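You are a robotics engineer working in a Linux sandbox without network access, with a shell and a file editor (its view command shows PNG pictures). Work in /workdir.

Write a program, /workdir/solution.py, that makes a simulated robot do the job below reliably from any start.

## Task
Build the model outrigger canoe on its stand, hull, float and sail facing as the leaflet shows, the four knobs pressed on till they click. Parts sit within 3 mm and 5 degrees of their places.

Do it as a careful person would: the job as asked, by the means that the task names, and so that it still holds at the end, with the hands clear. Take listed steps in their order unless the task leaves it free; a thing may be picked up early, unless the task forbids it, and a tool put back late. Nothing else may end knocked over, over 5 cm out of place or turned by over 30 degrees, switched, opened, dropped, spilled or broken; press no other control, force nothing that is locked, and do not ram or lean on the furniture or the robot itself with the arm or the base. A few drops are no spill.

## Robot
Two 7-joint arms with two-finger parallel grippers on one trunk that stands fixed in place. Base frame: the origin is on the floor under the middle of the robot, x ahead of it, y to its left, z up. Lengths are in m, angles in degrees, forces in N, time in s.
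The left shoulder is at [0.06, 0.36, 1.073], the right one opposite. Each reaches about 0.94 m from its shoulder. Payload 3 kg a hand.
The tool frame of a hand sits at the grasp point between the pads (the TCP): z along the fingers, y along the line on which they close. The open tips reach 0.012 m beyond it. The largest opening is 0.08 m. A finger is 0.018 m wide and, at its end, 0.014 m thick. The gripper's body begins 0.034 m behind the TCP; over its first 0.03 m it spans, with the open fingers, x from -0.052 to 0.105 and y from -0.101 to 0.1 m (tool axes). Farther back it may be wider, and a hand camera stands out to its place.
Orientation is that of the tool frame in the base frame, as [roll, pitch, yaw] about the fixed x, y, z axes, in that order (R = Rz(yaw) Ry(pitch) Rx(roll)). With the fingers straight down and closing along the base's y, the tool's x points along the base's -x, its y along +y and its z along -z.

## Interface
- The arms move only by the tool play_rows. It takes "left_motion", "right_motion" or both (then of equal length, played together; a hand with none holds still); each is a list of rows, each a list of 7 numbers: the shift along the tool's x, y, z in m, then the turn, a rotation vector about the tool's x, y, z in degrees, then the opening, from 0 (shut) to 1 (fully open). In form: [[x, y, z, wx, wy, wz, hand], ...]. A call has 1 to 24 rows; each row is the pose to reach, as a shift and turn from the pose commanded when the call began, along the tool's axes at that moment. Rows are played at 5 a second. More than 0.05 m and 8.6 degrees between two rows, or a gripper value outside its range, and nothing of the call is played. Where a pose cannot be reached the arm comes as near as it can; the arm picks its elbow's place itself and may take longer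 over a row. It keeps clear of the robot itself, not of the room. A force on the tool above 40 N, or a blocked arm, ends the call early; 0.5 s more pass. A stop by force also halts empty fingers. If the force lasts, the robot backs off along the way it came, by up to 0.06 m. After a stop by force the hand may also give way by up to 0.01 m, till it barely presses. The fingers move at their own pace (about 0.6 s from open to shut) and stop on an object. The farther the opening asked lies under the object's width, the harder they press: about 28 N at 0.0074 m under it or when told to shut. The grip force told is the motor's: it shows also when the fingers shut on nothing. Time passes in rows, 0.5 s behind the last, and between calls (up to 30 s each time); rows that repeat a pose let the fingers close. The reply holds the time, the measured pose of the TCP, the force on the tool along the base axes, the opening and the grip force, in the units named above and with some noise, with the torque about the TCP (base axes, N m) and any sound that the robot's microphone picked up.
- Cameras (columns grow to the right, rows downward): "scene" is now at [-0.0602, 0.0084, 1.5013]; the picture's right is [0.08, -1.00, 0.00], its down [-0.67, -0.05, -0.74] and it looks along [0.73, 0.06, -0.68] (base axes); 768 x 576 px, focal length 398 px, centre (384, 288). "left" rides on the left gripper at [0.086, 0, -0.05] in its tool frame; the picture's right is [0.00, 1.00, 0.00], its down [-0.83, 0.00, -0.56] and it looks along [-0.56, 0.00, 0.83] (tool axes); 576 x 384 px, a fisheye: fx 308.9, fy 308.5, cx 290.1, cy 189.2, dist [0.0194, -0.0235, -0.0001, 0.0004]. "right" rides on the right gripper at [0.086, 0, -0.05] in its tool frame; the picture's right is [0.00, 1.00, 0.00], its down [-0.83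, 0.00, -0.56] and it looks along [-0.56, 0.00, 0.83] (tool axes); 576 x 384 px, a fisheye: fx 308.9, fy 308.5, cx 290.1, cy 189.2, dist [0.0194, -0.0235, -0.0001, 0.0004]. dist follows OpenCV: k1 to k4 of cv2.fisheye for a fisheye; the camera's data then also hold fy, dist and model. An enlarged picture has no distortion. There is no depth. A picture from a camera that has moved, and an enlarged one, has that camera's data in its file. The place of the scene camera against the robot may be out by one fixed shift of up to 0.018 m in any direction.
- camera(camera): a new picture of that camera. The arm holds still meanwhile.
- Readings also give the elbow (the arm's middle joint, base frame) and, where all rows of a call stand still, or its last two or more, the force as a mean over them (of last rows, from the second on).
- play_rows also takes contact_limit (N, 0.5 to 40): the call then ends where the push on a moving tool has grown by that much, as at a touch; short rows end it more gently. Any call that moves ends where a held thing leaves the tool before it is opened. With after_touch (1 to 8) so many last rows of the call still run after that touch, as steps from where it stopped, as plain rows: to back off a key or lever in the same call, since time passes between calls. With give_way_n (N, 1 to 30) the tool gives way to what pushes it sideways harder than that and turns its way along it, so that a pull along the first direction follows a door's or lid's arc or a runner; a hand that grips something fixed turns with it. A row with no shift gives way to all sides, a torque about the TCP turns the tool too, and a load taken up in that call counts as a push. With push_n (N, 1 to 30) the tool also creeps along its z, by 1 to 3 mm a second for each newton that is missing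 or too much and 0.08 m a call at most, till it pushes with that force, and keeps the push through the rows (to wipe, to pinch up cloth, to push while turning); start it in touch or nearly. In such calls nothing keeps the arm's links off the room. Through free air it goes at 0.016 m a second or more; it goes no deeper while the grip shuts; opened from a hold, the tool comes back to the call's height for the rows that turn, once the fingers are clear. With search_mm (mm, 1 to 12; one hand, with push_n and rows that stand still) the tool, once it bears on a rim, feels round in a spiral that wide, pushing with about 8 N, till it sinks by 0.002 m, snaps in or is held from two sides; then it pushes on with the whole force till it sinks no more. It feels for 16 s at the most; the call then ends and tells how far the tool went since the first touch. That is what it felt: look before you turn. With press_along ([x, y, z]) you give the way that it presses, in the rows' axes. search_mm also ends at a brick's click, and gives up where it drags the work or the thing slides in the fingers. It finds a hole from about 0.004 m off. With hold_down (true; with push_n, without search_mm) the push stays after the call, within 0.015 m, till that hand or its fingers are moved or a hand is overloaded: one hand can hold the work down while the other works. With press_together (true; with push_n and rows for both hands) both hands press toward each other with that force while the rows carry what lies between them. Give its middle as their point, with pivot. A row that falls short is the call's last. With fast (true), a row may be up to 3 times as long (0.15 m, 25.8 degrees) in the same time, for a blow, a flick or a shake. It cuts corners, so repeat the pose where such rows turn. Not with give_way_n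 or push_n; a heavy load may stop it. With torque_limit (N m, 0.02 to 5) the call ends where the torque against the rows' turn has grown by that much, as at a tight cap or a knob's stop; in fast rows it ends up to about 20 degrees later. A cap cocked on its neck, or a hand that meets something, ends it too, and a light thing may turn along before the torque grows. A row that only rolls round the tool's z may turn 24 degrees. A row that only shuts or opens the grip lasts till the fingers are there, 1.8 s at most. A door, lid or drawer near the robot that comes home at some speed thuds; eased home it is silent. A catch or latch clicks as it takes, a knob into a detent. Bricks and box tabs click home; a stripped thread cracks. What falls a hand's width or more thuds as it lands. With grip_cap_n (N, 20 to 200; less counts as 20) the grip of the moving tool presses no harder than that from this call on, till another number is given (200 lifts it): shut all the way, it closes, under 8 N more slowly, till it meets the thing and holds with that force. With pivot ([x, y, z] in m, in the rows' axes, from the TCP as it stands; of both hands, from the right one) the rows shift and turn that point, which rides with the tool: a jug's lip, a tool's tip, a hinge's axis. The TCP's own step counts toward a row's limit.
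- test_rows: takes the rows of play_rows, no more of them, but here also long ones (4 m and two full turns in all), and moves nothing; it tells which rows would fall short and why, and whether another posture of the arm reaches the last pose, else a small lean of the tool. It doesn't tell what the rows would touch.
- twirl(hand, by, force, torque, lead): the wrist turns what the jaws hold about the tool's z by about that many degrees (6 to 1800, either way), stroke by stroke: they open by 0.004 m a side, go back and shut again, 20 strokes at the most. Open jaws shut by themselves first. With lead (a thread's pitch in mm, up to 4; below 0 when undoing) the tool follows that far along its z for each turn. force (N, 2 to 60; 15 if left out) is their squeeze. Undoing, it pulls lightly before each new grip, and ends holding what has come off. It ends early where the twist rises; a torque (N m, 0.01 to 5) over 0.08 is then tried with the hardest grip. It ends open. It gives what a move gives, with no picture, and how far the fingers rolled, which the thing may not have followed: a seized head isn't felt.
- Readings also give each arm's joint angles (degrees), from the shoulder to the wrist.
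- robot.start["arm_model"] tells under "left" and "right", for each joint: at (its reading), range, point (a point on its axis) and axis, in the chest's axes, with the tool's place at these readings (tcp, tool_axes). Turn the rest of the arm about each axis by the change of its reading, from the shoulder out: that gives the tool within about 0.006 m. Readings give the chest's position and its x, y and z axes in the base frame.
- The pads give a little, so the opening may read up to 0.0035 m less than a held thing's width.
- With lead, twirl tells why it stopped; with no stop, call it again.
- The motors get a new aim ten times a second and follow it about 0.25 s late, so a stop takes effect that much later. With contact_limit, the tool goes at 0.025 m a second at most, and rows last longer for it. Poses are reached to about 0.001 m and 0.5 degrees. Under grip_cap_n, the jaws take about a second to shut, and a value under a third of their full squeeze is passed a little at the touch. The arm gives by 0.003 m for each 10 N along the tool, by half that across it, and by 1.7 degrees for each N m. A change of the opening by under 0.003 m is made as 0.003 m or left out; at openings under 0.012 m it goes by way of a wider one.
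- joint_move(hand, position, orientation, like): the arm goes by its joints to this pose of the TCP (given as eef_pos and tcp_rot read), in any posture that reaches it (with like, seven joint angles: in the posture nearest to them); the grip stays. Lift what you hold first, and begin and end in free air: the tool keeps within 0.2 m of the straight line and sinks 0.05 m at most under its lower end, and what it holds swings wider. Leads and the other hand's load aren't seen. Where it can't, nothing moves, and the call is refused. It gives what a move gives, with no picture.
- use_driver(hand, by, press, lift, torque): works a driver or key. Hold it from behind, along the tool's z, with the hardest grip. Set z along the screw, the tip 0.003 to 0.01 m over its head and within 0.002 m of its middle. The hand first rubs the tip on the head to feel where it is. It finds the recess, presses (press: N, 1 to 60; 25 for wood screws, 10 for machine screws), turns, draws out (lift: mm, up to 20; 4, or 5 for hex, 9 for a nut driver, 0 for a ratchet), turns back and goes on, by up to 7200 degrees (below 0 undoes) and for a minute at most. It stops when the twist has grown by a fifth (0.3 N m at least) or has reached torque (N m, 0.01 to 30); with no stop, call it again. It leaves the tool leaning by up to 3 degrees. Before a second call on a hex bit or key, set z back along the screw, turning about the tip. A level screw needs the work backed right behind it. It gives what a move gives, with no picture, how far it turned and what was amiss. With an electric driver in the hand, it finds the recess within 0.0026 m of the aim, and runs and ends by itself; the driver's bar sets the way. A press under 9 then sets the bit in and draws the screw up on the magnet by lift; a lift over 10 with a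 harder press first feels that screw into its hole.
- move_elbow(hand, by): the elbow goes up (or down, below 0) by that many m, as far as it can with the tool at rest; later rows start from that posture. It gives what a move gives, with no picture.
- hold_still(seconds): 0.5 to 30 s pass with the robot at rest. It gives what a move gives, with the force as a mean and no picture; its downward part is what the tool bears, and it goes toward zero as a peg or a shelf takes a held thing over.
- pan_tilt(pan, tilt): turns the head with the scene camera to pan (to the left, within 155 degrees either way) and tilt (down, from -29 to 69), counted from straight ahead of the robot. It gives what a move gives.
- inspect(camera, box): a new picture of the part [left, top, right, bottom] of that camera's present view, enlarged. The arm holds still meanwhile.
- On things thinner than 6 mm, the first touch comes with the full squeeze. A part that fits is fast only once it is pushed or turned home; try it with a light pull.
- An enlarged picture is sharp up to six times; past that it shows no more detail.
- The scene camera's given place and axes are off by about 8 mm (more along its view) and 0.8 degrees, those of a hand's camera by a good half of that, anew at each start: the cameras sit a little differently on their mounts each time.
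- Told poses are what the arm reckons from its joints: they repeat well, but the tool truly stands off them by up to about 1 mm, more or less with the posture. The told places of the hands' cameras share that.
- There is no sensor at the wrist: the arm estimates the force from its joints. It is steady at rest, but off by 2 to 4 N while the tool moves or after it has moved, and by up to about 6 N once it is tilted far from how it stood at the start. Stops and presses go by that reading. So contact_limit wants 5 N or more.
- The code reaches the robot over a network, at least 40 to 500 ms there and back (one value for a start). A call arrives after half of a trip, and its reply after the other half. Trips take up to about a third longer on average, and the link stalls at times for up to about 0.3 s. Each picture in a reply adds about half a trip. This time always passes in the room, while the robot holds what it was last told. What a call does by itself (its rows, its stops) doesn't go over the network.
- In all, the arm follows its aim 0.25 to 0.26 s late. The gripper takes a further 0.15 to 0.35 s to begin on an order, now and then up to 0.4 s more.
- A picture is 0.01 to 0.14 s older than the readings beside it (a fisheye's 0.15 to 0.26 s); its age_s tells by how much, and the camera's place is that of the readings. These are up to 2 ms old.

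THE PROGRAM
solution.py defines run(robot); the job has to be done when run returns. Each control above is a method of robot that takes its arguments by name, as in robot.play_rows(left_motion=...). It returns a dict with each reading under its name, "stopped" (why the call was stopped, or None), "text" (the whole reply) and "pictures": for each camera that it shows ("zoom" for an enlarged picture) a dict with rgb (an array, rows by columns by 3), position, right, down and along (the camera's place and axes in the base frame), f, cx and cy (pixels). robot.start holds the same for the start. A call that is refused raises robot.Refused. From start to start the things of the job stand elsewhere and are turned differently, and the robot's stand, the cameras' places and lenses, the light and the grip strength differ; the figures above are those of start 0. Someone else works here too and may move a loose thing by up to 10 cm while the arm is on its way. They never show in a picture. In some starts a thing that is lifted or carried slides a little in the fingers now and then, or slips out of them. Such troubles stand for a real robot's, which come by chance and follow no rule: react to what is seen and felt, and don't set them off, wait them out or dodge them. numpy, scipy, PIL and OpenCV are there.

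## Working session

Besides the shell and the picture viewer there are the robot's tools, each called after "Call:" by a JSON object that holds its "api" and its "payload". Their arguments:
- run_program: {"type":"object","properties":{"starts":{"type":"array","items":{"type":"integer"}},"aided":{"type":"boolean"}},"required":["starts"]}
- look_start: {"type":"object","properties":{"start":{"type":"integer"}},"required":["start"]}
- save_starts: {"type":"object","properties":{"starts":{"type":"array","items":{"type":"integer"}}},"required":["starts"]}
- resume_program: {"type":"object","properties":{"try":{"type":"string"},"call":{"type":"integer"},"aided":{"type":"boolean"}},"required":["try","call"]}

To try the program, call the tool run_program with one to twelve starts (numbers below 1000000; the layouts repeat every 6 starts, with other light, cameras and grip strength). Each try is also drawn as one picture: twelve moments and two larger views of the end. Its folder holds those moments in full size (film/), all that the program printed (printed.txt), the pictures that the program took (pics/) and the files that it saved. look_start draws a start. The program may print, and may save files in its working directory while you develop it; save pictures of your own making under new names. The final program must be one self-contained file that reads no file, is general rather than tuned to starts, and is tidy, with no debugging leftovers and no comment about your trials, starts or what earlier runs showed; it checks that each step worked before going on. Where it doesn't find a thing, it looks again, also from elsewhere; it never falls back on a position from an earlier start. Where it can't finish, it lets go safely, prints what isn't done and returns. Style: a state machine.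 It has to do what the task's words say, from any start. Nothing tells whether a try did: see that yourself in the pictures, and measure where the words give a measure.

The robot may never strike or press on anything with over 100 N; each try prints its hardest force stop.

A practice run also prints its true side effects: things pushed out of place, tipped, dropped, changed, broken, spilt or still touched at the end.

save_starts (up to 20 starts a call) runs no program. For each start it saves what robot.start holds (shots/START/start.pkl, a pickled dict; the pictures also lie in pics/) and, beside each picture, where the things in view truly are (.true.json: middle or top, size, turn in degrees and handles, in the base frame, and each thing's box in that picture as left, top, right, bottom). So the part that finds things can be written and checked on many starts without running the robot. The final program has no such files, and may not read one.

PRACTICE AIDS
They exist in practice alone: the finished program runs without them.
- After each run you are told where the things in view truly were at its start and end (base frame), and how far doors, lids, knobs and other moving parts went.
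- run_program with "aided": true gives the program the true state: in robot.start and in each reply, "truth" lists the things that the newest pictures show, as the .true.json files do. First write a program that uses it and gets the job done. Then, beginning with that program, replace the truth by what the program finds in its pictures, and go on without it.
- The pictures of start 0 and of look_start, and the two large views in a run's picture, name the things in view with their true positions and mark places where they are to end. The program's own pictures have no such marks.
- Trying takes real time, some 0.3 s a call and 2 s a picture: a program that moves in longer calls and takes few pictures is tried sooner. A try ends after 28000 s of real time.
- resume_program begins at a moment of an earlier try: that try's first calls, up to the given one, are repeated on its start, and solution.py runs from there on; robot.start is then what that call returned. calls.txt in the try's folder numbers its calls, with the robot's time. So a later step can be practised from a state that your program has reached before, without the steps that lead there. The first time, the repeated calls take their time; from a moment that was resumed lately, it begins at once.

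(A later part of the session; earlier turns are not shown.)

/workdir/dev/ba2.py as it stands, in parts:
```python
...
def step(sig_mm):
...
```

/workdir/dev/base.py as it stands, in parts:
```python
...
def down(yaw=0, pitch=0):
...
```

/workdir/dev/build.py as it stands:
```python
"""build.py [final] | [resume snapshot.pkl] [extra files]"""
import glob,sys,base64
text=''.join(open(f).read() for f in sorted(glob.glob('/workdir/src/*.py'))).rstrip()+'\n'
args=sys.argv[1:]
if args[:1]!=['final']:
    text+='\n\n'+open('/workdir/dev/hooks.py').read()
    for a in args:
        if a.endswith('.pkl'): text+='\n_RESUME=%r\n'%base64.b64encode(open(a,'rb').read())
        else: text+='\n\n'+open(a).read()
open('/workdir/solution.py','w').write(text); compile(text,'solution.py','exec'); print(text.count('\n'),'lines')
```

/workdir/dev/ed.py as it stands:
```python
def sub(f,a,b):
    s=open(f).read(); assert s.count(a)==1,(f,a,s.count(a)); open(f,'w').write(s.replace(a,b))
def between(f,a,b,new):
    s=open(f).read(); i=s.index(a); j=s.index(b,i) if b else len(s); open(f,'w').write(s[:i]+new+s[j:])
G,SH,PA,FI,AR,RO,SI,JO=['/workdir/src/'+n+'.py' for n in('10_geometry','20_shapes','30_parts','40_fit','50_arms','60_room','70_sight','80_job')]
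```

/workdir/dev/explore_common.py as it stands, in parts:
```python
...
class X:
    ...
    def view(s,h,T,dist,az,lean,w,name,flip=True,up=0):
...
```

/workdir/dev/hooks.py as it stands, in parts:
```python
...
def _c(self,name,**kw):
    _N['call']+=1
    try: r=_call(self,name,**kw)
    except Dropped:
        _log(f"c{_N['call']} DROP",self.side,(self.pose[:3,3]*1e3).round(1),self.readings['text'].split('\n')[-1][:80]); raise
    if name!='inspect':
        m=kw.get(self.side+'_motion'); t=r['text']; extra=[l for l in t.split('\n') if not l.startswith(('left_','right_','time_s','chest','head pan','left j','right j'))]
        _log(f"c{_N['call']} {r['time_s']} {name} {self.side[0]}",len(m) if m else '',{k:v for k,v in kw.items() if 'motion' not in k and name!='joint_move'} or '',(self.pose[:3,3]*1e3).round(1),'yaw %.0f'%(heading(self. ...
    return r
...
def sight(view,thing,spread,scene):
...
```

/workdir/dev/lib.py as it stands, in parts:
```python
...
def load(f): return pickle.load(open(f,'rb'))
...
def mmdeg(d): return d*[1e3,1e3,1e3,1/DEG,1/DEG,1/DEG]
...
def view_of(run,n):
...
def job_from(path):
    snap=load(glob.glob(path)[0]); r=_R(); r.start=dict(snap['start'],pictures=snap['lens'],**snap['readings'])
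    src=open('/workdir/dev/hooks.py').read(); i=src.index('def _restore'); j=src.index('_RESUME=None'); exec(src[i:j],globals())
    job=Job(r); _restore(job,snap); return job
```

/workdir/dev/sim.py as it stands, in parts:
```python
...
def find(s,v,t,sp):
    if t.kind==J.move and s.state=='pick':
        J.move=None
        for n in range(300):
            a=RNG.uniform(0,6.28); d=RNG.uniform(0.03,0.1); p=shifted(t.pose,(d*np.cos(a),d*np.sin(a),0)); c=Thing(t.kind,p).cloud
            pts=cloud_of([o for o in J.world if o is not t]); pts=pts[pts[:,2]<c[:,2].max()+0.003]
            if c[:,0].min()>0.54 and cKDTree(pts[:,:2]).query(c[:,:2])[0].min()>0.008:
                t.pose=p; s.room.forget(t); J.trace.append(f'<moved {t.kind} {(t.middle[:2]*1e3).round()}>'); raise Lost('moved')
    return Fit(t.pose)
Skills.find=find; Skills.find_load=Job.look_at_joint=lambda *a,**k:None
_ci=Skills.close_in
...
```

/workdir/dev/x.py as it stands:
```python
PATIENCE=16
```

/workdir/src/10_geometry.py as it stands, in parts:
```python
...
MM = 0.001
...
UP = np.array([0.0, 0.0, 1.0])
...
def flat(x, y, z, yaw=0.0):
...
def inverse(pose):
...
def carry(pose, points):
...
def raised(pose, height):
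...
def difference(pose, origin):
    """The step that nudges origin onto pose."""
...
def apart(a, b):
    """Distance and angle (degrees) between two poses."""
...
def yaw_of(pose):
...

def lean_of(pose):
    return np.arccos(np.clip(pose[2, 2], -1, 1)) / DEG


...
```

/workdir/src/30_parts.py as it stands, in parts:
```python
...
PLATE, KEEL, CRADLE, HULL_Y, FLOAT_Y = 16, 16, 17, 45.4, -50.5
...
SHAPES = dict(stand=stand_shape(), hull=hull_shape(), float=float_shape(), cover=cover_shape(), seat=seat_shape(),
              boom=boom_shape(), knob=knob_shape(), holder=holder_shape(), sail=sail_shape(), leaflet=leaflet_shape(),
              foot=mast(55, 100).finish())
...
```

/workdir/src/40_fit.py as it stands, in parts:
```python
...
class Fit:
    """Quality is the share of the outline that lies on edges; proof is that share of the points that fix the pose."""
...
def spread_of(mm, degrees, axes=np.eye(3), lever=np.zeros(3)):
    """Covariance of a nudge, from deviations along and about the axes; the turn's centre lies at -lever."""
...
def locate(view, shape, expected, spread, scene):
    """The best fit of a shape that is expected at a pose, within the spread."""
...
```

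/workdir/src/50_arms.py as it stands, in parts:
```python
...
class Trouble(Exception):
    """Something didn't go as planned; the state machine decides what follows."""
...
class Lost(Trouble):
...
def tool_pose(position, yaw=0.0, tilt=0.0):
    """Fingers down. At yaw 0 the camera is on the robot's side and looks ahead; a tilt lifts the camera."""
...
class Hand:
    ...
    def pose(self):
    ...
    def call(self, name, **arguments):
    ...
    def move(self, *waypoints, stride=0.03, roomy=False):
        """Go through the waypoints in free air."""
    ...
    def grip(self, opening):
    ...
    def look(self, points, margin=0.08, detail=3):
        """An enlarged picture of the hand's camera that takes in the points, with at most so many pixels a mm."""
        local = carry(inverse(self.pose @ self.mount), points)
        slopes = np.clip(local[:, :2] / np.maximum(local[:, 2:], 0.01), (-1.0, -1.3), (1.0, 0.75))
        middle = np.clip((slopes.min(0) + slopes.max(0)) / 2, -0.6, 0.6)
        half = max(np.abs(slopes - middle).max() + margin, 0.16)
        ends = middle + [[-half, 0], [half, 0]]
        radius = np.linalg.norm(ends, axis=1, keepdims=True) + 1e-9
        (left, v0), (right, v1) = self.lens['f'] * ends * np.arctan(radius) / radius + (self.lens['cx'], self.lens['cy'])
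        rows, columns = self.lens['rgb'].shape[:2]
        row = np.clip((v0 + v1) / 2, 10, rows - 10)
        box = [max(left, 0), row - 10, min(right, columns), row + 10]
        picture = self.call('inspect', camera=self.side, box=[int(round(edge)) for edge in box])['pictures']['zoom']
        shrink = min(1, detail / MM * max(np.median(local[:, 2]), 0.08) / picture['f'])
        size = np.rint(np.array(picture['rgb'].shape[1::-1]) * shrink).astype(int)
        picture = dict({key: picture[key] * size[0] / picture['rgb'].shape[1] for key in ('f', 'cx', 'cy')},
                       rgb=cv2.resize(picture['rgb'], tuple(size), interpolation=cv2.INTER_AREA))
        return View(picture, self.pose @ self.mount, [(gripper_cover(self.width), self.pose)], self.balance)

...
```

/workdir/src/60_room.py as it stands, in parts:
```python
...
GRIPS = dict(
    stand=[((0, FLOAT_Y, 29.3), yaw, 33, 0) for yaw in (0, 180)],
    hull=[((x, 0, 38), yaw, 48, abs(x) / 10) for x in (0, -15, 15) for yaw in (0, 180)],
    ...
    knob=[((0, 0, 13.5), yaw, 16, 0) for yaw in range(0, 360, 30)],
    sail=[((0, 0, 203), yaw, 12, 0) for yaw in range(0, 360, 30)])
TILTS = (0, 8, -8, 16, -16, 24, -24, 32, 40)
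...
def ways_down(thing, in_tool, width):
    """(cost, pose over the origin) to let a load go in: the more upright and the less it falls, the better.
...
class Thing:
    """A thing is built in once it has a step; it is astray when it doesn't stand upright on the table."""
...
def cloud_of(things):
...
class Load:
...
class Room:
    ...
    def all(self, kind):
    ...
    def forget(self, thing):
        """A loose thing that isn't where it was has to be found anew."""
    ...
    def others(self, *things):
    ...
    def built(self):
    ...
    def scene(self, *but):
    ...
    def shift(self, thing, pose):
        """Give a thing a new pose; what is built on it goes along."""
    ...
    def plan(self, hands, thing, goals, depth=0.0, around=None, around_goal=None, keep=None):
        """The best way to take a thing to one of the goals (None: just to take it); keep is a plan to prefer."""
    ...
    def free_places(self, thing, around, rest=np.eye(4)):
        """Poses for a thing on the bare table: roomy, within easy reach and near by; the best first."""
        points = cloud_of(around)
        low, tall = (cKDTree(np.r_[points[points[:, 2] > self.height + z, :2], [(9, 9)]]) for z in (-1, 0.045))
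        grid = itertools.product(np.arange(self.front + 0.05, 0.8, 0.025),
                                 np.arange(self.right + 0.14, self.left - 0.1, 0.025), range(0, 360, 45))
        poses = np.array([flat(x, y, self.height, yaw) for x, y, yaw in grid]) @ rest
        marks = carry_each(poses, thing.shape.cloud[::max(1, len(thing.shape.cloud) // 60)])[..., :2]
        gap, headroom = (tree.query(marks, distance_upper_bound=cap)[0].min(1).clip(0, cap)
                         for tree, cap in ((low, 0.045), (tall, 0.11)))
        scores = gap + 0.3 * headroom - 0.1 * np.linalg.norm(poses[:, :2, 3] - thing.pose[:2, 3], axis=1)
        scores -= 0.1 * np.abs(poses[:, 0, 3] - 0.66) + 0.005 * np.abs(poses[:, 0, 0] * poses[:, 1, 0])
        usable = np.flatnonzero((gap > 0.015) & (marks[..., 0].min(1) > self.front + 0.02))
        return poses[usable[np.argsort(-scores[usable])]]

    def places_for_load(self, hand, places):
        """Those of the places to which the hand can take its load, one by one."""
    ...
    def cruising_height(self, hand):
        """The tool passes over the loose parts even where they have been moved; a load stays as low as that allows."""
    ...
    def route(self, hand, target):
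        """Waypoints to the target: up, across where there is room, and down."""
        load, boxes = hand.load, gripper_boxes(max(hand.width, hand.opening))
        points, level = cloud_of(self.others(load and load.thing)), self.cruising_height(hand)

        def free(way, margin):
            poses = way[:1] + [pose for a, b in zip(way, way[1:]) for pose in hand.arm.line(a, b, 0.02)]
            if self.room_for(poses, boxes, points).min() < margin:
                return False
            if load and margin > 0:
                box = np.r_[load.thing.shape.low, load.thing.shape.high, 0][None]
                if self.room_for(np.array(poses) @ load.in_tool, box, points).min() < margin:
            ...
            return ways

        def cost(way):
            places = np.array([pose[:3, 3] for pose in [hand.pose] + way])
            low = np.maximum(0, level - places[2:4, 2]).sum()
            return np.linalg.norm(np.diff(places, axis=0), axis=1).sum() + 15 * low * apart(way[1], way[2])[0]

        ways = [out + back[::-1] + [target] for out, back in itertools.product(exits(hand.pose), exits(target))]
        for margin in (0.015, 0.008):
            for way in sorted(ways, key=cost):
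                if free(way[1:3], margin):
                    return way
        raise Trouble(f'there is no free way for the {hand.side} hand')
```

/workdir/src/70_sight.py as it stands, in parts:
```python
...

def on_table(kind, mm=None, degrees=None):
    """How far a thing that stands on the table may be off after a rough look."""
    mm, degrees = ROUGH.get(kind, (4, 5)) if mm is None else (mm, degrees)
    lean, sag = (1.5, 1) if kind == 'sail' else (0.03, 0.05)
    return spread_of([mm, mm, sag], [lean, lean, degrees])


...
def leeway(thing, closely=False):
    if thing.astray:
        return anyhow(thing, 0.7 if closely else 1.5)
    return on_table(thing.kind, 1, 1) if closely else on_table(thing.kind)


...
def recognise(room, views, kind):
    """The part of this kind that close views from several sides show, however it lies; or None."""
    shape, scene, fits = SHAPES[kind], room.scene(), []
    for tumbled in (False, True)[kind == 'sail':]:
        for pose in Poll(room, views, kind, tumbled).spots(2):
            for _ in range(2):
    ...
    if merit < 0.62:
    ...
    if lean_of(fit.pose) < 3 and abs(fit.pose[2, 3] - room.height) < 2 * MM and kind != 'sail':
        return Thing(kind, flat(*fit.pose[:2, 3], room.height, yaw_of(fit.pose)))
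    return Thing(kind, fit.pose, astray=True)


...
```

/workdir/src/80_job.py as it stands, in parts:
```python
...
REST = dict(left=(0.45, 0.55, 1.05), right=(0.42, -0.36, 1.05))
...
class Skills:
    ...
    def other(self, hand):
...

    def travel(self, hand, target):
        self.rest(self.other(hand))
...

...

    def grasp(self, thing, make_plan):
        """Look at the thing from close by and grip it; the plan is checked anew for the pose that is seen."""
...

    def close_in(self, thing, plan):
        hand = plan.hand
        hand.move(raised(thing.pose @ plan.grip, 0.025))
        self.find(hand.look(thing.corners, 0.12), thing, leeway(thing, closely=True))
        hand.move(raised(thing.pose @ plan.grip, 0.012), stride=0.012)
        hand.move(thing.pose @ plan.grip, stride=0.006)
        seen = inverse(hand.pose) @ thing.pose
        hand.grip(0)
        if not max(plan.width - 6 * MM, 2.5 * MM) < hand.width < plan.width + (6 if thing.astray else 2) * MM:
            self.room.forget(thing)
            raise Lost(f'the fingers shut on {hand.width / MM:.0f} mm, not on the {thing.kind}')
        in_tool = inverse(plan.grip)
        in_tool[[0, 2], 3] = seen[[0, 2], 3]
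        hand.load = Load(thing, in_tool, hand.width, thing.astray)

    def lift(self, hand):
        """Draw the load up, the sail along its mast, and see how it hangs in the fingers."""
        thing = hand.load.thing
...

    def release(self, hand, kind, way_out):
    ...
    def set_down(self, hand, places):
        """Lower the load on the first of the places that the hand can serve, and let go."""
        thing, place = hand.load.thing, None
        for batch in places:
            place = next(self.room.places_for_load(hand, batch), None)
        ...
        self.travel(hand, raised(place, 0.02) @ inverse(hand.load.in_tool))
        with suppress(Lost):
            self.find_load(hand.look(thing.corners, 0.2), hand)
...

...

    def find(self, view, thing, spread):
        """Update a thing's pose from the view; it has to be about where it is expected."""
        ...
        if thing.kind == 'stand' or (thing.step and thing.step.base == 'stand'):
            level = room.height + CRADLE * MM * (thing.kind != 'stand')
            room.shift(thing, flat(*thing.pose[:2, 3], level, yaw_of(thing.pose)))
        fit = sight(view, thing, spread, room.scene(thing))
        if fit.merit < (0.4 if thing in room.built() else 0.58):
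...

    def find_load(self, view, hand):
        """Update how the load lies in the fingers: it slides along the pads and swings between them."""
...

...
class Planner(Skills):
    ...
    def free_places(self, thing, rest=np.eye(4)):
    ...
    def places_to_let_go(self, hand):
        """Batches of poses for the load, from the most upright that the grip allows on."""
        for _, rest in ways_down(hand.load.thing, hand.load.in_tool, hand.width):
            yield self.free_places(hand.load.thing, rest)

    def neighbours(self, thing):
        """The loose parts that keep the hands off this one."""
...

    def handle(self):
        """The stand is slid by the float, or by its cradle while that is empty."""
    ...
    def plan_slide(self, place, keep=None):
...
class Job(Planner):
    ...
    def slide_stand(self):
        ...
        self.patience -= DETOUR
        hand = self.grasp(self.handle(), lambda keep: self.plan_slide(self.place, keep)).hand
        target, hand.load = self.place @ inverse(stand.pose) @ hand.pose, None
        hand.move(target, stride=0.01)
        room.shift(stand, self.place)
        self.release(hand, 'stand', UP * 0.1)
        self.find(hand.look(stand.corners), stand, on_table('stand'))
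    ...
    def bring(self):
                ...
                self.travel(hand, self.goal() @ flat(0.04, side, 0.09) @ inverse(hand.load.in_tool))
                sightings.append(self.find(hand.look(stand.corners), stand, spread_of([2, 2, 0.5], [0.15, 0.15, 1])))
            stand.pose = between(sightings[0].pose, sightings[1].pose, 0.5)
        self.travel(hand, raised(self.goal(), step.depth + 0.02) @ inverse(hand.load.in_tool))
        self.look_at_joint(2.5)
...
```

```bash
cd /workdir; cat runs/036_start33/pics/027_zoom.json | tr -d ' \n' | cut -c1-700; echo; python3 - <<'E'
exec(open('/workdir/dev/lib.py').read())
import re
# pose in view vs. last reading before it; and z-free refit
for run in ('036_start33','036_start30','036_start31','036_start32','036_start34','036_start35'):
    for n in (7,8,10,11):
        v=view_of(run,n)
        if not v.d['fits']: continue
        k,p,e=v.d['fits'][0]
        f=locate(v,SHAPES[k],p,spread_of([1,1,2],[0.05,0.05,1]),[])
        print(run,n,k,v.d['side'],(v.d['tcp'][:3,3]*1e3).round(1),mmdeg(difference(f.pose,p)).round(2),(f.pose[2,3]*1e3).round(1),round(f.quality,2))
E
```

```text
{"position":[0.4328,-0.1601,1.1519],"right":[0.0001,1.0,-0.0055],"down":[0.6115,0.0043,0.7913],"along":[0.7913,-0.0034,-0.6115],"f":285.7,"cx":287.0,"cy":408.9,"age_s":0.176}

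036_start33 7 hull right [658.9  77.7 821.5] [-0.05 -0.23  0.37  0.01  0.01 -0.01] 740.5 0.84
036_start33 8 hull right [662.5  76.8 804.7] [-0.24 -0.91  1.22 -0.05  0.01 -0.15] 741.6 0.8
036_start33 10 stand right [ 529.3 -159.8 1130.4] [-1.55 -0.99  1.84  0.   -0.04 -0.05] 741.9 0.63
036_start33 11 hull right [667.1  14.2 954.9] [-0.07  0.33  0.26  0.01  0.02  0.07] 740.3 0.87
036_start30 7 hull right [643.3  61.2 823.5] [-0.02  0.14 -0.2   0.07  0.01  0.  ] 739.7 0.88
036_start30 8 hull right [644.3  59.8 803. ] [-0.05  0.24 -0.31  0.05  0.02  0.  ] 739.5 0.88
036_start30 10 stand left [752.7  92.6 813.3] [ 0.21 -0.27 -0.57 -0.09 -0.05  0.09] 739.2 0.64
036_start30 11 stand left [754.2  94.9 795. ] [ 0.15 -0.31 -0.49 -0.09 -0.05  0.11] 739.3 0.67
036_start31 7 hull right [623.9  55.4 822.8] [ 0.   -0.04  0.34  0.09  0.01 -0.  ] 740.4 0.88
036_start31 8 hull right [624.1  56.  804.1] [ 0.   -0.02  0.09  0.03 -0.   -0.  ] 740.2 0.87
036_start31 10 stand left [778.3  62.6 815.3] [-0.08 -0.01  0.13 -0.12 -0.06 -0.03] 740.2 0.5
036_start31 11 stand left [779.7  63.9 794.7] [-0.03 -0.07  0.04 -0.17 -0.04 -0.02] 740.1 0.53
036_start32 7 float left [866.1 265.3 808.1] [-0.56 -0.07 -0.9  -0.01  0.03 -0.01] 739.1 0.88
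036_start32 8 float left [863.1 264.8 787.9] [ 1.    0.09  1.19 -0.    0.02 -0.  ] 741.2 0.9
036_start32 10 float left [767.3 500.7 784.1] [-0.01  0.    0.01  0.   -0.   -0.  ] 759.3 0.88
036_start32 11 float left [766.8 499.9 803.5] [ 0.32 -0.01 -0.49 -0.   -0.01  0.  ] 739.5 0.9
036_start34 7 hull right [637.   69.9 823.7] [ 0.01  0.05  0.16  0.12 -0.02  0.  ] 740.2 0.9
036_start34 8 hull right [635.3  70.3 803. ] [-0.04 -0.15  0.59  0.12 -0.03  0.  ] 740.9 0.87
036_start34 10 stand left [750.5  98.5 815.1] [-1.02  0.36  1.78 -0.2  -0.03 -0.51] 741.9 0.5
036_start34 11 stand left [750.7  98.3 793.7] [-1.1   0.62  1.53 -0.28  0.   -0.66] 741.7 0.52
036_start35 7 hull right [653.7  51.2 823.4] [ 0.    0.07 -0.22 -0.    0.01 -0.  ] 739.7 0.88
036_start35 8 hull right [653.3  48.6 803.2] [ 0.    0.   -0.    0.02  0.   -0.01] 739.9 0.87
036_start35 10 stand left [752.2  94.6 814.8] [-0.07 -0.01  0.09 -0.08 -0.06 -0.03] 740.1 0.65
036_start35 11 stand left [756.3  97.  793.7] [-0.33  0.18  0.46 -0.07 -0.08 -0.09] 740.6 0.67
```

```bash
cd /workdir; cat > /tmp/probe.py <<'E'
def run(robot):
    import numpy as np
    def P(r,tag): print(tag,r.get('time_s'),np.round(np.array(r['left_eef_pos'])*1e3,1),r['left_ft_force'],r['left_grip_width'],r['stopped'])
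    op=0.045/0.08
    def mv(zs,**k): return robot.play_rows(left_motion=[[0,0,z,0,0,0,op] for z in zs],**k)
    P(mv([-0.01,-0.02,-0.03]),'up')
    for i in range(2):
        P(mv([0.02]),'down1'); 
        r=robot.inspect(camera='left',box=[100,100,300,120]); print([k for k in r if k.startswith('left')][:3],r['pictures']['zoom']['position'],r['pictures']['zoom'].get('age_s'))
        P(robot.hold_still(seconds=0.5),'hold'); P(robot.hold_still(seconds=0.5),'hold')
        P(mv([-0.02]),'up1'); P(robot.hold_still(seconds=0.5),'hold')
    P(mv([0.01,0.02,0.026]),'down')
    for i in range(9):
        P(mv([0.001]),'step')
    P(mv([-0.003,-0.006,-0.01]),'up')
E
cp /tmp/probe.py solution.py
```

```text
(no output)
```

Call:
{"api": "resume_program", "payload": {"try": "036_start35", "call": 45}}

```text
start 35: the program ran to its end; ended at 109 s after 24 calls; force stops 0; side effects: cn hull is still touched; picture: runs/037_start35/film.png
truly, at the start (base frame, m): canoe stand middle [0.806, 0.091, 0.751], turned -96.0 degrees; canoe hull middle [0.654, 0.05, 0.772], turned -95.0 degrees; outrigger float middle [0.806, 0.269, 0.772], turned 2.0 degrees; canoe sail middle [0.859, -0.279, 0.859], turned -175.0 degrees; deck cover middle [0.792, 0.344, 0.763], turned 170.0 degrees; canoe seat middle [0.631, 0.345, 0.749], turned -79.0 degrees; cross boom middle [0.801, -0.088, 0.745], turned 0.0 degrees; deck cover middle [0.804, 0.452, 0.763], turned 34.0 degrees; canoe seat middle [0.668, 0.4, 0.749], turned -81.0 degrees; cross boom middle [0.855, -0.143, 0.745], turned 6.0 degrees; boom knob middle [0.755, -0.181, 0.747], turned -156.0 degrees; boom knob middle [0.629, -0.207, 0.747], turned 170.0 degrees; boom knob middle [0.807, -0.208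, 0.747], turned -161.0 degrees; boom knob middle [0.673, -0.229, 0.747], turned 167.0 degrees; mast holder middle [0.798, -0.285, 0.756], turned -175.0 degrees
truly, at the end (base frame, m): canoe stand middle [0.806, 0.091, 0.751], turned -96.0 degrees; canoe hull middle [0.605, -0.278, 0.806], turned -90.0 degrees; outrigger float middle [0.806, 0.269, 0.772], turned 2.0 degrees; canoe sail middle [0.859, -0.279, 0.859], turned -175.0 degrees; deck cover middle [0.792, 0.344, 0.763], turned 170.0 degrees; canoe seat middle [0.631, 0.345, 0.749], turned -79.0 degrees; cross boom middle [0.801, -0.088, 0.745], turned 0.0 degrees; deck cover middle [0.804, 0.452, 0.763], turned 34.0 degrees; canoe seat middle [0.668, 0.4, 0.749], turned -81.0 degrees; cross boom middle [0.855, -0.143, 0.745], turned 6.0 degrees; boom knob middle [0.755, -0.181, 0.747], turned -156.0 degrees; boom knob middle [0.629, -0.207, 0.747], turned 170.0 degrees; boom knob middle [0.807, -0.208, 0.747], turned -161.0 degrees; boom knob middle [0.673, -0.229, 0.747], turned 167.0 degrees; mast holder middle [0.798, -0.285, 0.756], turned -175.0 degrees; leaflet middle [1.11, 0.083, 0.873], turned -90.0 degrees
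up 84.7 [756.6  96.5 798.6] [0.5, -0.2, -3.2] 0.0452 None
down1 85.8 [757.3  96.2 778.9] [0.0, 1.9, -1.3] 0.0452 None
[] [0.764  0.1834 0.8294] 0.226
hold 87.3 [756.3  96.4 778.8] [0.0, 1.6, -1.2] 0.0452 None
hold 88.5 [756.3  96.4 778.8] [0.1, 1.6, -1.2] 0.0452 None
up1 90.2 [757.4  96.2 799.3] [1.3, 0.5, -2.9] 0.0452 None
hold 91.4 [757.4  96.2 799.3] [1.3, 0.6, -2.9] 0.0452 None
down1 92.5 [757.7  95.2 778.8] [0.7, 3.2, -1.1] 0.0452 None
[] [0.7652 0.1827 0.8292] 0.241
hold 94.0 [757.5  95.2 778.9] [0.7, 2.8, -0.8] 0.0452 None
hold 95.2 [757.5  95.2 778.9] [0.7, 3.2, -0.8] 0.0452 None
up1 96.1 [757.2  95.6 799.3] [0.9, 1.2, -2.8] 0.0452 None
hold 97.4 [757.4  95.4 799.6] [0.8, 0.9, -2.8] 0.0452 None
down 98.7 [757.   95.5 773.2] [0.6, 0.4, -0.6] 0.0452 None
step 99.6 [757.3  95.7 772.2] [1.0, 0.0, -1.0] 0.0452 None
step 100.5 [757.4  95.4 770.8] [1.1, 0.1, -1.3] 0.0452 None
step 101.4 [757.2  95.8 769.9] [0.3, -0.1, -1.5] 0.0452 None
step 102.5 [757.4  95.7 769.4] [0.2, 0.2, -0.9] 0.0452 None
step 103.4 [757.6  95.7 769.4] [0.5, -0.2, 0.3] 0.0452 None
step 104.3 [757.7  95.6 769.4] [-0.8, 0.2, 2.8] 0.0452 None
step 105.2 [757.8  95.7 769.3] [-1.3, 0.4, 4.7] 0.0452 None
step 106.2 [757.8  95.7 769.3] [0.4, 0.6, 5.9] 0.0452 None
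step 107.1 [757.8  95.7 769.3] [-0.4, 1.1, 7.6] 0.0452 None
up 108.5 [757.4  95.8 774.1] [1.5, -0.7, -2.6] 0.0452 None
```

```bash
cd /workdir; export OMP_NUM_THREADS=1 OPENBLAS_NUM_THREADS=1; python3 - <<'E'
exec(open('/workdir/dev/lib.py').read())
for r in ('036_start34','036_start35'):
    J=job_from(f'/workdir/runs/{r}/s0051_put_down.pkl'); h=J.hand; room=J.room
    t0=time.time()
    for b,batch in enumerate(J.places_to_let_go(h)):
        print('batch',b,len(batch),time.time()-t0)
        for n,place in enumerate(room.places_for_load(h,batch)):
            try: room.route(h,raised(place,0.02)@inverse(h.load.in_tool)); ok=True
            except Trouble: ok=False
            print(place[:3,3],round(yaw_of(place)),round(lean_of(place)),ok,round(time.time()-t0,1))
            if n>4: break
        if b>0: break
E
```

```text
batch 0 171 0.4961264133453369
[ 0.677 -0.398  0.74 ] 135 0 False 1.6
[ 0.677 -0.373  0.74 ] 135 0 False 2.7
[ 0.702 -0.398  0.74 ] -45 0 False 3.9
[ 0.702 -0.398  0.74 ] 135 0 False 5.0
[ 0.702 -0.373  0.74 ] -45 0 False 6.1
[ 0.577 -0.398  0.74 ] -90 0 False 7.0
batch 1 178 7.452168226242065
[ 0.677 -0.373  0.752] -45 10 False 8.6
[ 0.677 -0.398  0.752] -45 10 False 9.6
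[ 0.702 -0.398  0.752] -45 10 False 10.7
[ 0.702 -0.398  0.752] 135 10 False 11.8
[ 0.702 -0.373  0.752] -45 10 False 12.9
[ 0.727 -0.398  0.752] 0 10 True 22.8
batch 0 117 0.4440732002258301
[ 0.674 -0.372  0.74 ] 135 0 False 1.6
[ 0.674 -0.347  0.74 ] 135 0 True 4.7
[ 0.674 -0.397  0.74 ] 135 0 False 5.8
[ 0.574 -0.372  0.74 ] -90 0 False 6.8
[ 0.574 -0.397  0.74 ] -90 0 False 7.7
[ 0.699 -0.397  0.74 ] -45 0 False 8.8
batch 1 122 9.286001443862915
[ 0.674 -0.372  0.752] -45 10 False 10.5
[ 0.674 -0.397  0.752] -45 10 False 11.4
[ 0.574 -0.372  0.752] -90 10 False 12.3
[ 0.699 -0.397  0.752] 135 10 False 13.5
[ 0.699 -0.397  0.752] -45 10 False 14.5
[ 0.699 -0.372  0.752] 135 10 False 15.6
```

```bash
cd /workdir; export OMP_NUM_THREADS=1 OPENBLAS_NUM_THREADS=1; python3 - <<'E'
exec(open('/workdir/dev/ed.py').read())
sub(AR,'''        local = carry(inverse(self.pose @ self.mount), points)
        slopes''','''        self.call('hold_still', seconds=0.5)
        local = carry(inverse(self.pose @ self.mount), points)
        slopes''')
sub(RO,"stand=[((0, FLOAT_Y, 29.3), yaw","stand=[((0, FLOAT_Y, 31), yaw")
sub(RO,"sail=[((0, 0, 203), yaw, 12, 0)","sail=[((0, 0, 212), yaw, 12, 0)")
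sub(RO,'''        usable = np.flatnonzero((gap > 0.015) & (marks[..., 0].min(1) > self.front + 0.02))
''','''        inside = np.all((marks > (self.front + 0.02, self.right + 0.06)) & (marks < (1, self.left - 0.04)), (1, 2))
        usable = np.flatnonzero((gap > 0.015) & inside)
''')
sub(RO,'''        """Waypoints to the target: up, across where there is room, and down."""''','''        """Waypoints to the target: up, across where there is room, and down; None if there is no such way."""''')
sub(RO,'''        for margin in (0.015, 0.008):
            for way in sorted(ways, key=cost):
                if free(way[1:3], margin):
                    return way
        raise Trouble(f'there is no free way for the {hand.side} hand')
''','''        ways.sort(key=cost)
        return next((way for margin in (0.015, 0.008) for way in ways if free(way[1:3], margin)), None)
''')
sub(SI,'''def on_table(kind, mm=None, degrees=None):''','''def on_table(kind, mm=None, degrees=None, sag=0.05):''')
sub(SI,'''    lean, sag = (1.5, 1) if kind == 'sail' else (0.03, 0.05)
''','''    lean, sag = (1.5, 1) if kind == 'sail' else (0.03, sag)
''')
sub(SI,"return on_table(thing.kind, 1, 1) if closely","return on_table(thing.kind, 1, 1, sag=0.7) if closely")
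between(JO,"    def travel(self, hand, target):","    def grasp(",'''    def go(self, hand, target):
        way = self.room.route(hand, target)
        if way is None:
            raise Trouble(f'there is no free way for the {hand.side} hand')
        hand.move(*way, stride=0.02 if hand.load else 0.04, roomy=True)

    def rest(self, hand):
        if not hand.load and apart(hand.pose, tool_pose(REST[hand.side]))[0] > 0.02:
            self.go(hand, tool_pose(REST[hand.side]))

    def travel(self, hand, target):
        self.rest(self.other(hand))
        self.go(hand, target)

''')
between(JO,"    def close_in(self, thing, plan):","    def lift(",'''    def close_in(self, thing, plan):
        """Grip the thing where the hand's camera sees it, which takes out the arm's own error."""
        hand = plan.hand
        hand.move(raised(thing.pose @ plan.grip, 0.025))
        pose = self.see(hand.look(thing.corners, 0.12), thing, leeway(thing, closely=True))
        hand.move(raised(pose @ plan.grip, 0.012), stride=0.012)
        hand.move(pose @ plan.grip, stride=0.006)
        seen = inverse(hand.pose) @ pose
        hand.grip(0)
        if not max(plan.width - 6 * MM, 2.5 * MM) < hand.width < plan.width + (6 if thing.astray else 2) * MM:
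            self.room.forget(thing)
            raise Lost(f'the fingers shut on {hand.width / MM:.0f} mm, not on the {thing.kind}')
        in_tool = inverse(plan.grip)
        in_tool[[0, 2], 3] = seen[[0, 2], 3]
        hand.load = Load(thing, in_tool, hand.width, thing.astray)

''')
between(JO,"        thing, place = hand.load.thing, None\n","        with suppress(Lost):",'''        room, thing, back = self.room, hand.load.thing, inverse(hand.load.in_tool)
        places = (place for batch in places for place in itertools.islice(room.places_for_load(hand, batch), 6))
        place = next((place for place in places if room.route(hand, raised(place, 0.02) @ back)), None)
        if place is None:
            raise Trouble(f'there is no free place for the {thing.kind}')
        self.travel(hand, raised(place, 0.02) @ back)
''')
between(JO,"    def find(self, view, thing, spread):","    def find_load(",'''    def see(self, view, thing, spread):
        """A thing's pose in the view; it has to be about where it is expected."""
        room = self.room
        fit = sight(view, thing, spread, room.scene(thing))
        if fit.merit < (0.4 if thing in room.built() else 0.58):
            room.forget(thing)
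            raise Lost(f'the {thing.kind} is not where it was')
        return fit.pose

    def find(self, view, thing, spread):
        """Update a thing's pose from the view. The stand and what lies in its cradles are expected level."""
        room = self.room
        if thing.kind == 'stand' or (thing.step and thing.step.base == 'stand'):
            level = room.height + CRADLE * MM * (thing.kind != 'stand')
            room.shift(thing, flat(*thing.pose[:2, 3], level, yaw_of(thing.pose)))
        room.shift(thing, self.see(view, thing, spread))

''')
sub(JO,'''                sightings.append(self.find(hand.look(stand.corners), stand, spread_of([2, 2, 0.5], [0.15, 0.15, 1])))
            stand.pose = between(sightings[0].pose, sightings[1].pose, 0.5)
''','''                sightings.append(self.see(hand.look(stand.corners), stand, spread_of([2, 2, 0.5], [0.15, 0.15, 1])))
            stand.pose = between(*sightings, 0.5)
''')
between(JO,"        for _, rest in ways_down(hand.load.thing","    def neighbours(",'''        room, thing = self.room, hand.load.thing
        for _, rest in ways_down(thing, hand.load.in_tool, hand.width):
            yield self.free_places(thing, rest)
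            yield room.free_places(thing, room.others(thing), rest)

''')
between(JO,"        target, hand.load = self.place @ inverse(stand.pose)","        self.release(hand, 'stand', UP * 0.1)",'''        hand.load, stand.pose = None, flat(*stand.pose[:2, 3], room.height, yaw_of(stand.pose))
        in_tool = inverse(hand.pose) @ stand.pose
        try:
            hand.move(self.place @ inverse(in_tool), stride=0.01)
        finally:
            slid = hand.pose @ in_tool
            room.shift(stand, flat(*slid[:2, 3], room.height, yaw_of(slid)))
''')
sub(JO,"hand = self.grasp(self.handle(), lambda keep: self.plan_slide(self.place, keep)).hand\n        hand.load, stand.pose = None, flat(*stand.pose[:2, 3], room.height, yaw_of(stand.pose))\n        in_tool = inverse(hand.pose) @ stand.pose\n",
"hand = self.grasp(self.handle(), lambda keep: self.plan_slide(self.place, keep)).hand\n        hand.load, in_tool = None, inverse(hand.pose) @ level(stand.pose, room.height)\n")
sub(JO,'''            slid = hand.pose @ in_tool
            room.shift(stand, flat(*slid[:2, 3], room.height, yaw_of(slid)))
''','''            room.shift(stand, level(hand.pose @ in_tool, room.height))
''')
sub(JO,'''            level = room.height + CRADLE * MM * (thing.kind != 'stand')
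            room.shift(thing, flat(*thing.pose[:2, 3], level, yaw_of(thing.pose)))
''','''            room.shift(thing, level(thing.pose, room.height + CRADLE * MM * (thing.kind != 'stand')))
''')
sub(SI,"return Thing(kind, flat(*fit.pose[:2, 3], room.height, yaw_of(fit.pose)))","return Thing(kind, level(fit.pose, room.height))")
sub(G,'''def lean_of(pose):''','''def level(pose, height):
    return flat(*pose[:2, 3], height, yaw_of(pose))


def lean_of(pose):''')
sub(RO,"points, level = cloud_of(self.others(load and load.thing)), self.cruising_height(hand)","points, height = cloud_of(self.others(load and load.thing)), self.cruising_height(hand)")
sub(RO,"np.maximum(0, level - places[2:4, 2])","np.maximum(0, height - places[2:4, 2])")
s=open('dev/hooks.py').read().replace("if name!='inspect':","if name not in('inspect','hold_still'):"); open('dev/hooks.py','w').write(s)
s=open('dev/sim.py').read().replace("    return Fit(t.pose)\nSkills.find=find;","    return t.pose\nSkills.see=find;"); open('dev/sim.py','w').write(s)
E
python3 - <<'E'
exec(open('/workdir/dev/lib.py').read())
import re,collections
R=collections.defaultdict(list)
for run in ('036_start30','036_start31','036_start32','036_start33'):
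    L=open(f'/workdir/runs/{run}/log.txt').read()
    for f in sorted(glob.glob(f'/workdir/runs/{run}/v*.pkl')):
        d=load(f)
        if len(d['fits'])!=1 or d['fits'][0][2] is None: continue
        k,p,(e,sp)=d['fits'][0]
        if abs(sp[0,0]-1e-6)>1e-9 or abs(sp[2,2]-(0.05e-3)**2)>1e-12: continue
        v=view_of(run,int(f[-7:-4])); ft=locate(v,SHAPES[k],e,on_table(k,1,1,sag=0.7),[(SHAPES[kk],pp) for kk,pp,_ in d['things'] if not np.allclose(pp,e)])
        R[k].append(((ft.pose[2,3]-0.74)*1e3))
for k,v in R.items(): print(k,np.round(v,1))
E
```

```text
hull [-0.5  0.2  0.8  1.6  0.8]
stand [-1.1 -0.3 -0.1  0.6]
float [-0.7 -0.1  1.2  0.3 -0.9]
cover [-1.1 -1.   0.  -0.3  1.1  1.1 -2.  -0.9]
seat [-0.5 -0.7 -0.2 -0.4 -0.8  0.8 -1.7  0.3]
boom [-0.6  0.4 -0.1  0.5 -0.6 -1.  -0.   0.3]
knob [-0.1 -0.  -0.4  0.1  0.2  0.4 -0.2 -0.2  0.   0.4  0.3  1.3  0.3  0.6  0.1  1.2  0.4 -0. ]
```

```bash
cd /workdir; python3 dev/build.py dev/x.py; grep -c DROP runs/0{29,32,35,36}_start*/log.txt | grep -v ":0"
```

```text
2287 lines
```

Call:
{"api": "run_program", "payload": {"starts": [25,26,27,34]}}

```text
start 25: the program ran to its end; ended at 999 s after 596 calls; force stops 0; side effects: none; picture: runs/038_start25/film.png
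truly, at the start (base frame, m): canoe stand middle [0.829, 0.074, 0.751], turned -77.0 degrees; canoe hull middle [0.624, 0.056, 0.772], turned -91.0 degrees; outrigger float middle [0.813, 0.268, 0.772], turned -1.0 degrees; canoe sail middle [0.85, -0.277, 0.859], turned 153.0 degrees; deck cover middle [0.874, 0.345, 0.763], turned -153.0 degrees; canoe seat middle [0.78, 0.332, 0.749], turned -109.0 degrees; cross boom middle [0.802, -0.105, 0.745], turned -8.0 degrees; deck cover middle [0.804, 0.46, 0.763], turned 37.0 degrees; canoe seat middle [0.63, 0.388, 0.749], turned -99.0 degrees; cross boom middle [0.805, -0.15, 0.745], turned 2.0 degrees; boom knob middle [0.598, -0.184, 0.747], turned 168.0 degrees; boom knob middle [0.681, -0.155, 0.747], turned 169.0 degrees; boom knob middle [0.636, -0.168, 0.747], turned 179.0 degrees; boom knob middle [0.667, -0.217, 0.747], turned 169.0 degrees; mast holder middle [0.796, -0.249, 0.756], turned 153.0 degrees
truly, at the end (base frame, m): canoe stand middle [0.827, 0.073, 0.751], turned -90.0 degrees; canoe hull middle [0.871, 0.074, 0.789], turned -90.0 degrees; outrigger float middle [0.776, 0.073, 0.789], turned -90.0 degrees; canoe sail middle [0.871, 0.112, 0.889], turned -90.0 degrees; deck cover middle [0.87, 0.221, 0.826], turned 92.0 degrees; canoe seat middle [0.871, -0.011, 0.802], turned 90.0 degrees; cross boom middle [0.824, 0.016, 0.808], turned 1.0 degrees; deck cover middle [0.871, -0.074, 0.826], turned -91.0 degrees; canoe seat middle [0.87, 0.159, 0.802], turned -90.0 degrees; cross boom middle [0.823, 0.131, 0.808], turned 1.0 degrees; boom knob middle [0.872, 0.016, 0.821], turned 172.0 degrees; boom knob middle [0.776, 0.131, 0.821], turned 150.0 degrees; boom knob middle [0.777, 0.015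, 0.821], turned -170.0 degrees; boom knob middle [0.871, 0.132, 0.821], turned 167.0 degrees
The canoe is built.

start 26: the program ran to its end; ended at 1147 s after 700 calls; force stops 0; side effects: none; picture: runs/038_start26/film.png
truly, at the start (base frame, m): canoe stand middle [0.812, 0.076, 0.751], turned -86.0 degrees; canoe hull middle [0.673, 0.027, 0.772], turned -91.0 degrees; outrigger float middle [0.95, 0.273, 0.772], turned 5.0 degrees; canoe sail middle [0.861, -0.256, 0.859], turned 171.0 degrees; deck cover middle [0.785, 0.361, 0.763], turned 176.0 degrees; canoe seat middle [0.65, 0.298, 0.749], turned -108.0 degrees; cross boom middle [0.805, -0.115, 0.745], turned -2.0 degrees; deck cover middle [0.894, 0.451, 0.763], turned 29.0 degrees; canoe seat middle [0.66, 0.367, 0.749], turned -65.0 degrees; cross boom middle [0.828, -0.168, 0.745], turned 6.0 degrees; boom knob middle [0.622, -0.21, 0.747], turned -152.0 degrees; boom knob middle [0.708, -0.278, 0.747], turned -169.0 degrees; boom knob middle [0.613, -0.061, 0.747], turned -162.0 degrees; boom knob middle [0.672, -0.232, 0.747], turned 158.0 degrees; mast holder middle [0.8, -0.246, 0.756], turned 171.0 degrees
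truly, at the end (base frame, m): canoe stand middle [0.815, 0.082, 0.751], turned -90.0 degrees; canoe hull middle [0.859, 0.082, 0.789], turned -90.0 degrees; outrigger float middle [0.764, 0.082, 0.789], turned -90.0 degrees; canoe sail middle [0.859, 0.12, 0.889], turned -90.0 degrees; deck cover middle [0.858, -0.066, 0.826], turned -92.0 degrees; canoe seat middle [0.859, 0.166, 0.802], turned 90.0 degrees; cross boom middle [0.812, 0.025, 0.808], turned 0.0 degrees; deck cover middle [0.858, 0.229, 0.826], turned 91.0 degrees; canoe seat middle [0.859, -0.003, 0.802], turned -90.0 degrees; cross boom middle [0.811, 0.139, 0.808], turned 0.0 degrees; boom knob middle [0.764, 0.14, 0.821], turned -128.0 degrees; boom knob middle [0.859, 0.024, 0.821], turned -139.0 degrees; boom knob middle [0.859, 0.14, 0.821], turned -154.0 degrees; boom knob middle [0.764, 0.024, 0.821], turned -173.0 degrees
Trouble: the knob is not where it was
The canoe is built.

start 27: the program ran to its end; ended at 778 s after 554 calls; force stops 0; side effects: none; picture: runs/038_start27/film.png
truly, at the start (base frame, m): canoe stand middle [0.808, 0.098, 0.751], turned -98.0 degrees; canoe hull middle [0.662, 0.077, 0.772], turned -91.0 degrees; outrigger float middle [0.843, 0.269, 0.772], turned -2.0 degrees; canoe sail middle [0.89, -0.255, 0.859], turned 152.0 degrees; deck cover middle [0.823, 0.354, 0.763], turned -171.0 degrees; canoe seat middle [0.615, 0.337, 0.749], turned -80.0 degrees; cross boom middle [0.871, -0.083, 0.745], turned 0.0 degrees; deck cover middle [0.722, 0.469, 0.763], turned 18.0 degrees; canoe seat middle [0.825, 0.443, 0.749], turned -130.0 degrees; cross boom middle [0.795, -0.152, 0.745], turned 1.0 degrees; boom knob middle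 [0.579, -0.171, 0.747], turned -155.0 degrees; boom knob middle [0.742, -0.294, 0.747], turned -170.0 degrees; boom knob middle [0.722, -0.078, 0.747], turned -142.0 degrees; boom knob middle [0.675, -0.149, 0.747], turned 158.0 degrees; mast holder middle [0.836, -0.227, 0.756], turned 152.0 degrees
truly, at the end (base frame, m): canoe stand middle [0.808, 0.097, 0.751], turned -90.0 degrees; canoe hull middle [0.852, 0.098, 0.789], turned -90.0 degrees; outrigger float middle [0.757, 0.097, 0.789], turned -90.0 degrees; canoe sail middle [0.852, 0.136, 0.889], turned -90.0 degrees; deck cover middle [0.852, 0.245, 0.826], turned 91.0 degrees; canoe seat middle [0.852, 0.182, 0.802], turned 90.0 degrees; cross boom middle [0.804, 0.155, 0.808], turned 0.0 degrees; deck cover middle [0.851, -0.05, 0.826], turned -92.0 degrees; canoe seat middle [0.851, 0.013, 0.802], turned 90.0 degrees; cross boom middle [0.804, 0.04, 0.808], turned 0.0 degrees; boom knob middle [0.852, 0.04, 0.821], turned -136.0 degrees; boom knob middle [0.853, 0.156, 0.821], turned -155.0 degrees; boom knob middle [0.758, 0.155, 0.821], turned 9.0 degrees; boom knob middle [0.757, 0.039, 0.821], turned -135.0 degrees
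The canoe is built.

start 34: the program ran to its end; ended at 850 s after 603 calls; force stops 0; side effects: none; picture: runs/038_start34/film.png
truly, at the start (base frame, m): canoe stand middle [0.8, 0.099, 0.751], turned -92.0 degrees; canoe hull middle [0.635, 0.071, 0.772], turned -97.0 degrees; outrigger float middle [0.833, 0.268, 0.772], turned -4.0 degrees; canoe sail middle [0.87, -0.212, 0.859], turned -153.0 degrees; deck cover middle [0.925, 0.349, 0.763], turned 180.0 degrees; canoe seat middle [0.824, 0.335, 0.749], turned -54.0 degrees; cross boom middle [0.776, -0.07, 0.745], turned 0.0 degrees; deck cover middle [0.827, 0.451, 0.763], turned -20.0 degrees; canoe seat middle [0.707, 0.359, 0.749], turned -120.0 degrees; cross boom middle [0.808, -0.151, 0.745], turned 0.0 degrees; boom knob middle [0.677, -0.199, 0.747], turned -176.0 degrees; boom knob middle [0.669, -0.166, 0.747], turned 175.0 degrees; boom knob middle [0.733, -0.107, 0.747], turned -155.0 degrees; boom knob middle [0.618, -0.224, 0.747], turned -153.0 degrees; mast holder middle [0.815, -0.24, 0.756], turned -153.0 degrees
truly, at the end (base frame, m): canoe stand middle [0.8, 0.098, 0.751], turned -90.0 degrees; canoe hull middle [0.844, 0.097, 0.789], turned -90.0 degrees; outrigger float middle [0.749, 0.098, 0.789], turned -90.0 degrees; canoe sail middle [0.844, 0.135, 0.889], turned -90.0 degrees; deck cover middle [0.845, 0.245, 0.826], turned 90.0 degrees; canoe seat middle [0.843, 0.013, 0.802], turned -91.0 degrees; cross boom middle [0.795, 0.04, 0.808], turned 179.0 degrees; deck cover middle [0.842, -0.05, 0.826], turned -92.0 degrees; canoe seat middle [0.844, 0.182, 0.802], turned 90.0 degrees; cross boom middle [0.796, 0.155, 0.808], turned 0.0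 degrees; boom knob middle [0.749, 0.04, 0.821], turned -179.0 degrees; boom knob middle [0.845, 0.155, 0.821], turned 147.0 degrees; boom knob middle [0.75, 0.156, 0.821], turned 141.0 degrees; boom knob middle [0.844, 0.039, 0.821], turned -125.0 degrees
The canoe is built.
```

```bash
cd /workdir; for r in 036_start32 038_start26; do grep -B9 -A60 "SAY Trouble" runs/$r/log.txt | grep -v "play_rows\|joint_move\|^    [a-z]" | cut -c1-200 | head -32; done; grep -h MISS runs/03[68]*/log.txt | awk '{print $2,$3,$4,$6}' | sort | uniq -c
```

```text
== choose bow knob of the hull (call 357, 123s cpu)
== pick stern knob of the hull (call 357, 124s cpu)
c360 view 92 right f=361
   fit knob q 0.88 p 0.88 c 1.00 n 53 d [ 3.49 -0.43  0.01 -0.    0.   -0.39] at [ 629.5 -276.1  740. ] 0.7 [-0. -0.]
c362 view 93 right f=310
   fit knob q 0.08 p 0.08 c -1.00 n 52 d [ 0.78  0.57  0.   -0.    0.   -0.01] at [ 630.3 -275.5  740. ] 0.7 [0. 0.]
SAY Trouble: the knob is not where it was
== recover stern knob of the hull (call 362, 126s cpu)
== review stern knob of the hull (call 363, 126s cpu)
c370 view 94 left f=285
c377 view 95 right f=285
c383 view 96 right f=340
c388 view 97 right f=341
c392 view 98 right f=338
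c396 view 99 right f=335
   RECOGNISE knob [96, 97, 98, 99] (array([ 681.8, -283.2,  747.4]), 'lean 0', False)
== choose stern knob of the hull (call 396, 143s cpu)
== pick stern knob of the hull (call 396, 144s cpu)
== choose hull (call 59, 24s cpu)
== pick_aside hull (call 59, 28s cpu)
c66 view 12 right f=385
   fit knob q 0.21 p 0.19 c -1.00 n 50 d [ 2.09 -0.81 -0.   -0.    0.    0.4 ] at [614.6 -63.3 740. ] -125.5 [0. 0.]
SAY Trouble: the knob is not where it was
== recover hull (call 66, 30s cpu)
== review hull (call 67, 30s cpu)
c74 view 13 left f=285
c82 view 14 right f=285
c87 view 15 right f=366
c92 view 16 right f=363
c97 view 17 right f=363
c102 view 18 right f=364
   RECOGNISE knob [15, 16, 17, 18] (array([628.1,   2.7, 747.4]), 'lean 0', False)
== choose hull (call 102, 46s cpu)
== pick_aside hull (call 102, 51s cpu)
c109 view 19 right f=385
   fit knob q 0.90 p 0.90 c 1.00 n 51 d [-0.95  0.16  0.   -0.    0.    0.39] at [627.2   2.8 740. ] -66.3 [-0.  0.]
     16 boom align enter 0
     16 boom enter seat 0
     16 cover align enter 0
     16 cover enter seat 0
      8 float align enter 0
      1 float align enter 1
      1 float align enter 2
      1 float enter align 1
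      1 float enter align 2
      7 float enter seat 0
      1 float enter seat 2
      8 hull align enter 0
      3 hull align enter 1
      3 hull align enter 2
      3 hull enter align 1
      3 hull enter align 2
      5 hull enter seat 0
      3 hull enter seat 2
     32 knob align enter 0
      1 knob align enter 1
      1 knob enter align 1
     31 knob enter seat 0
      1 knob enter seat 1
      9 sail align enter 0
      8 sail enter seat 0
     16 seat align enter 0
     16 seat enter seat 0
```

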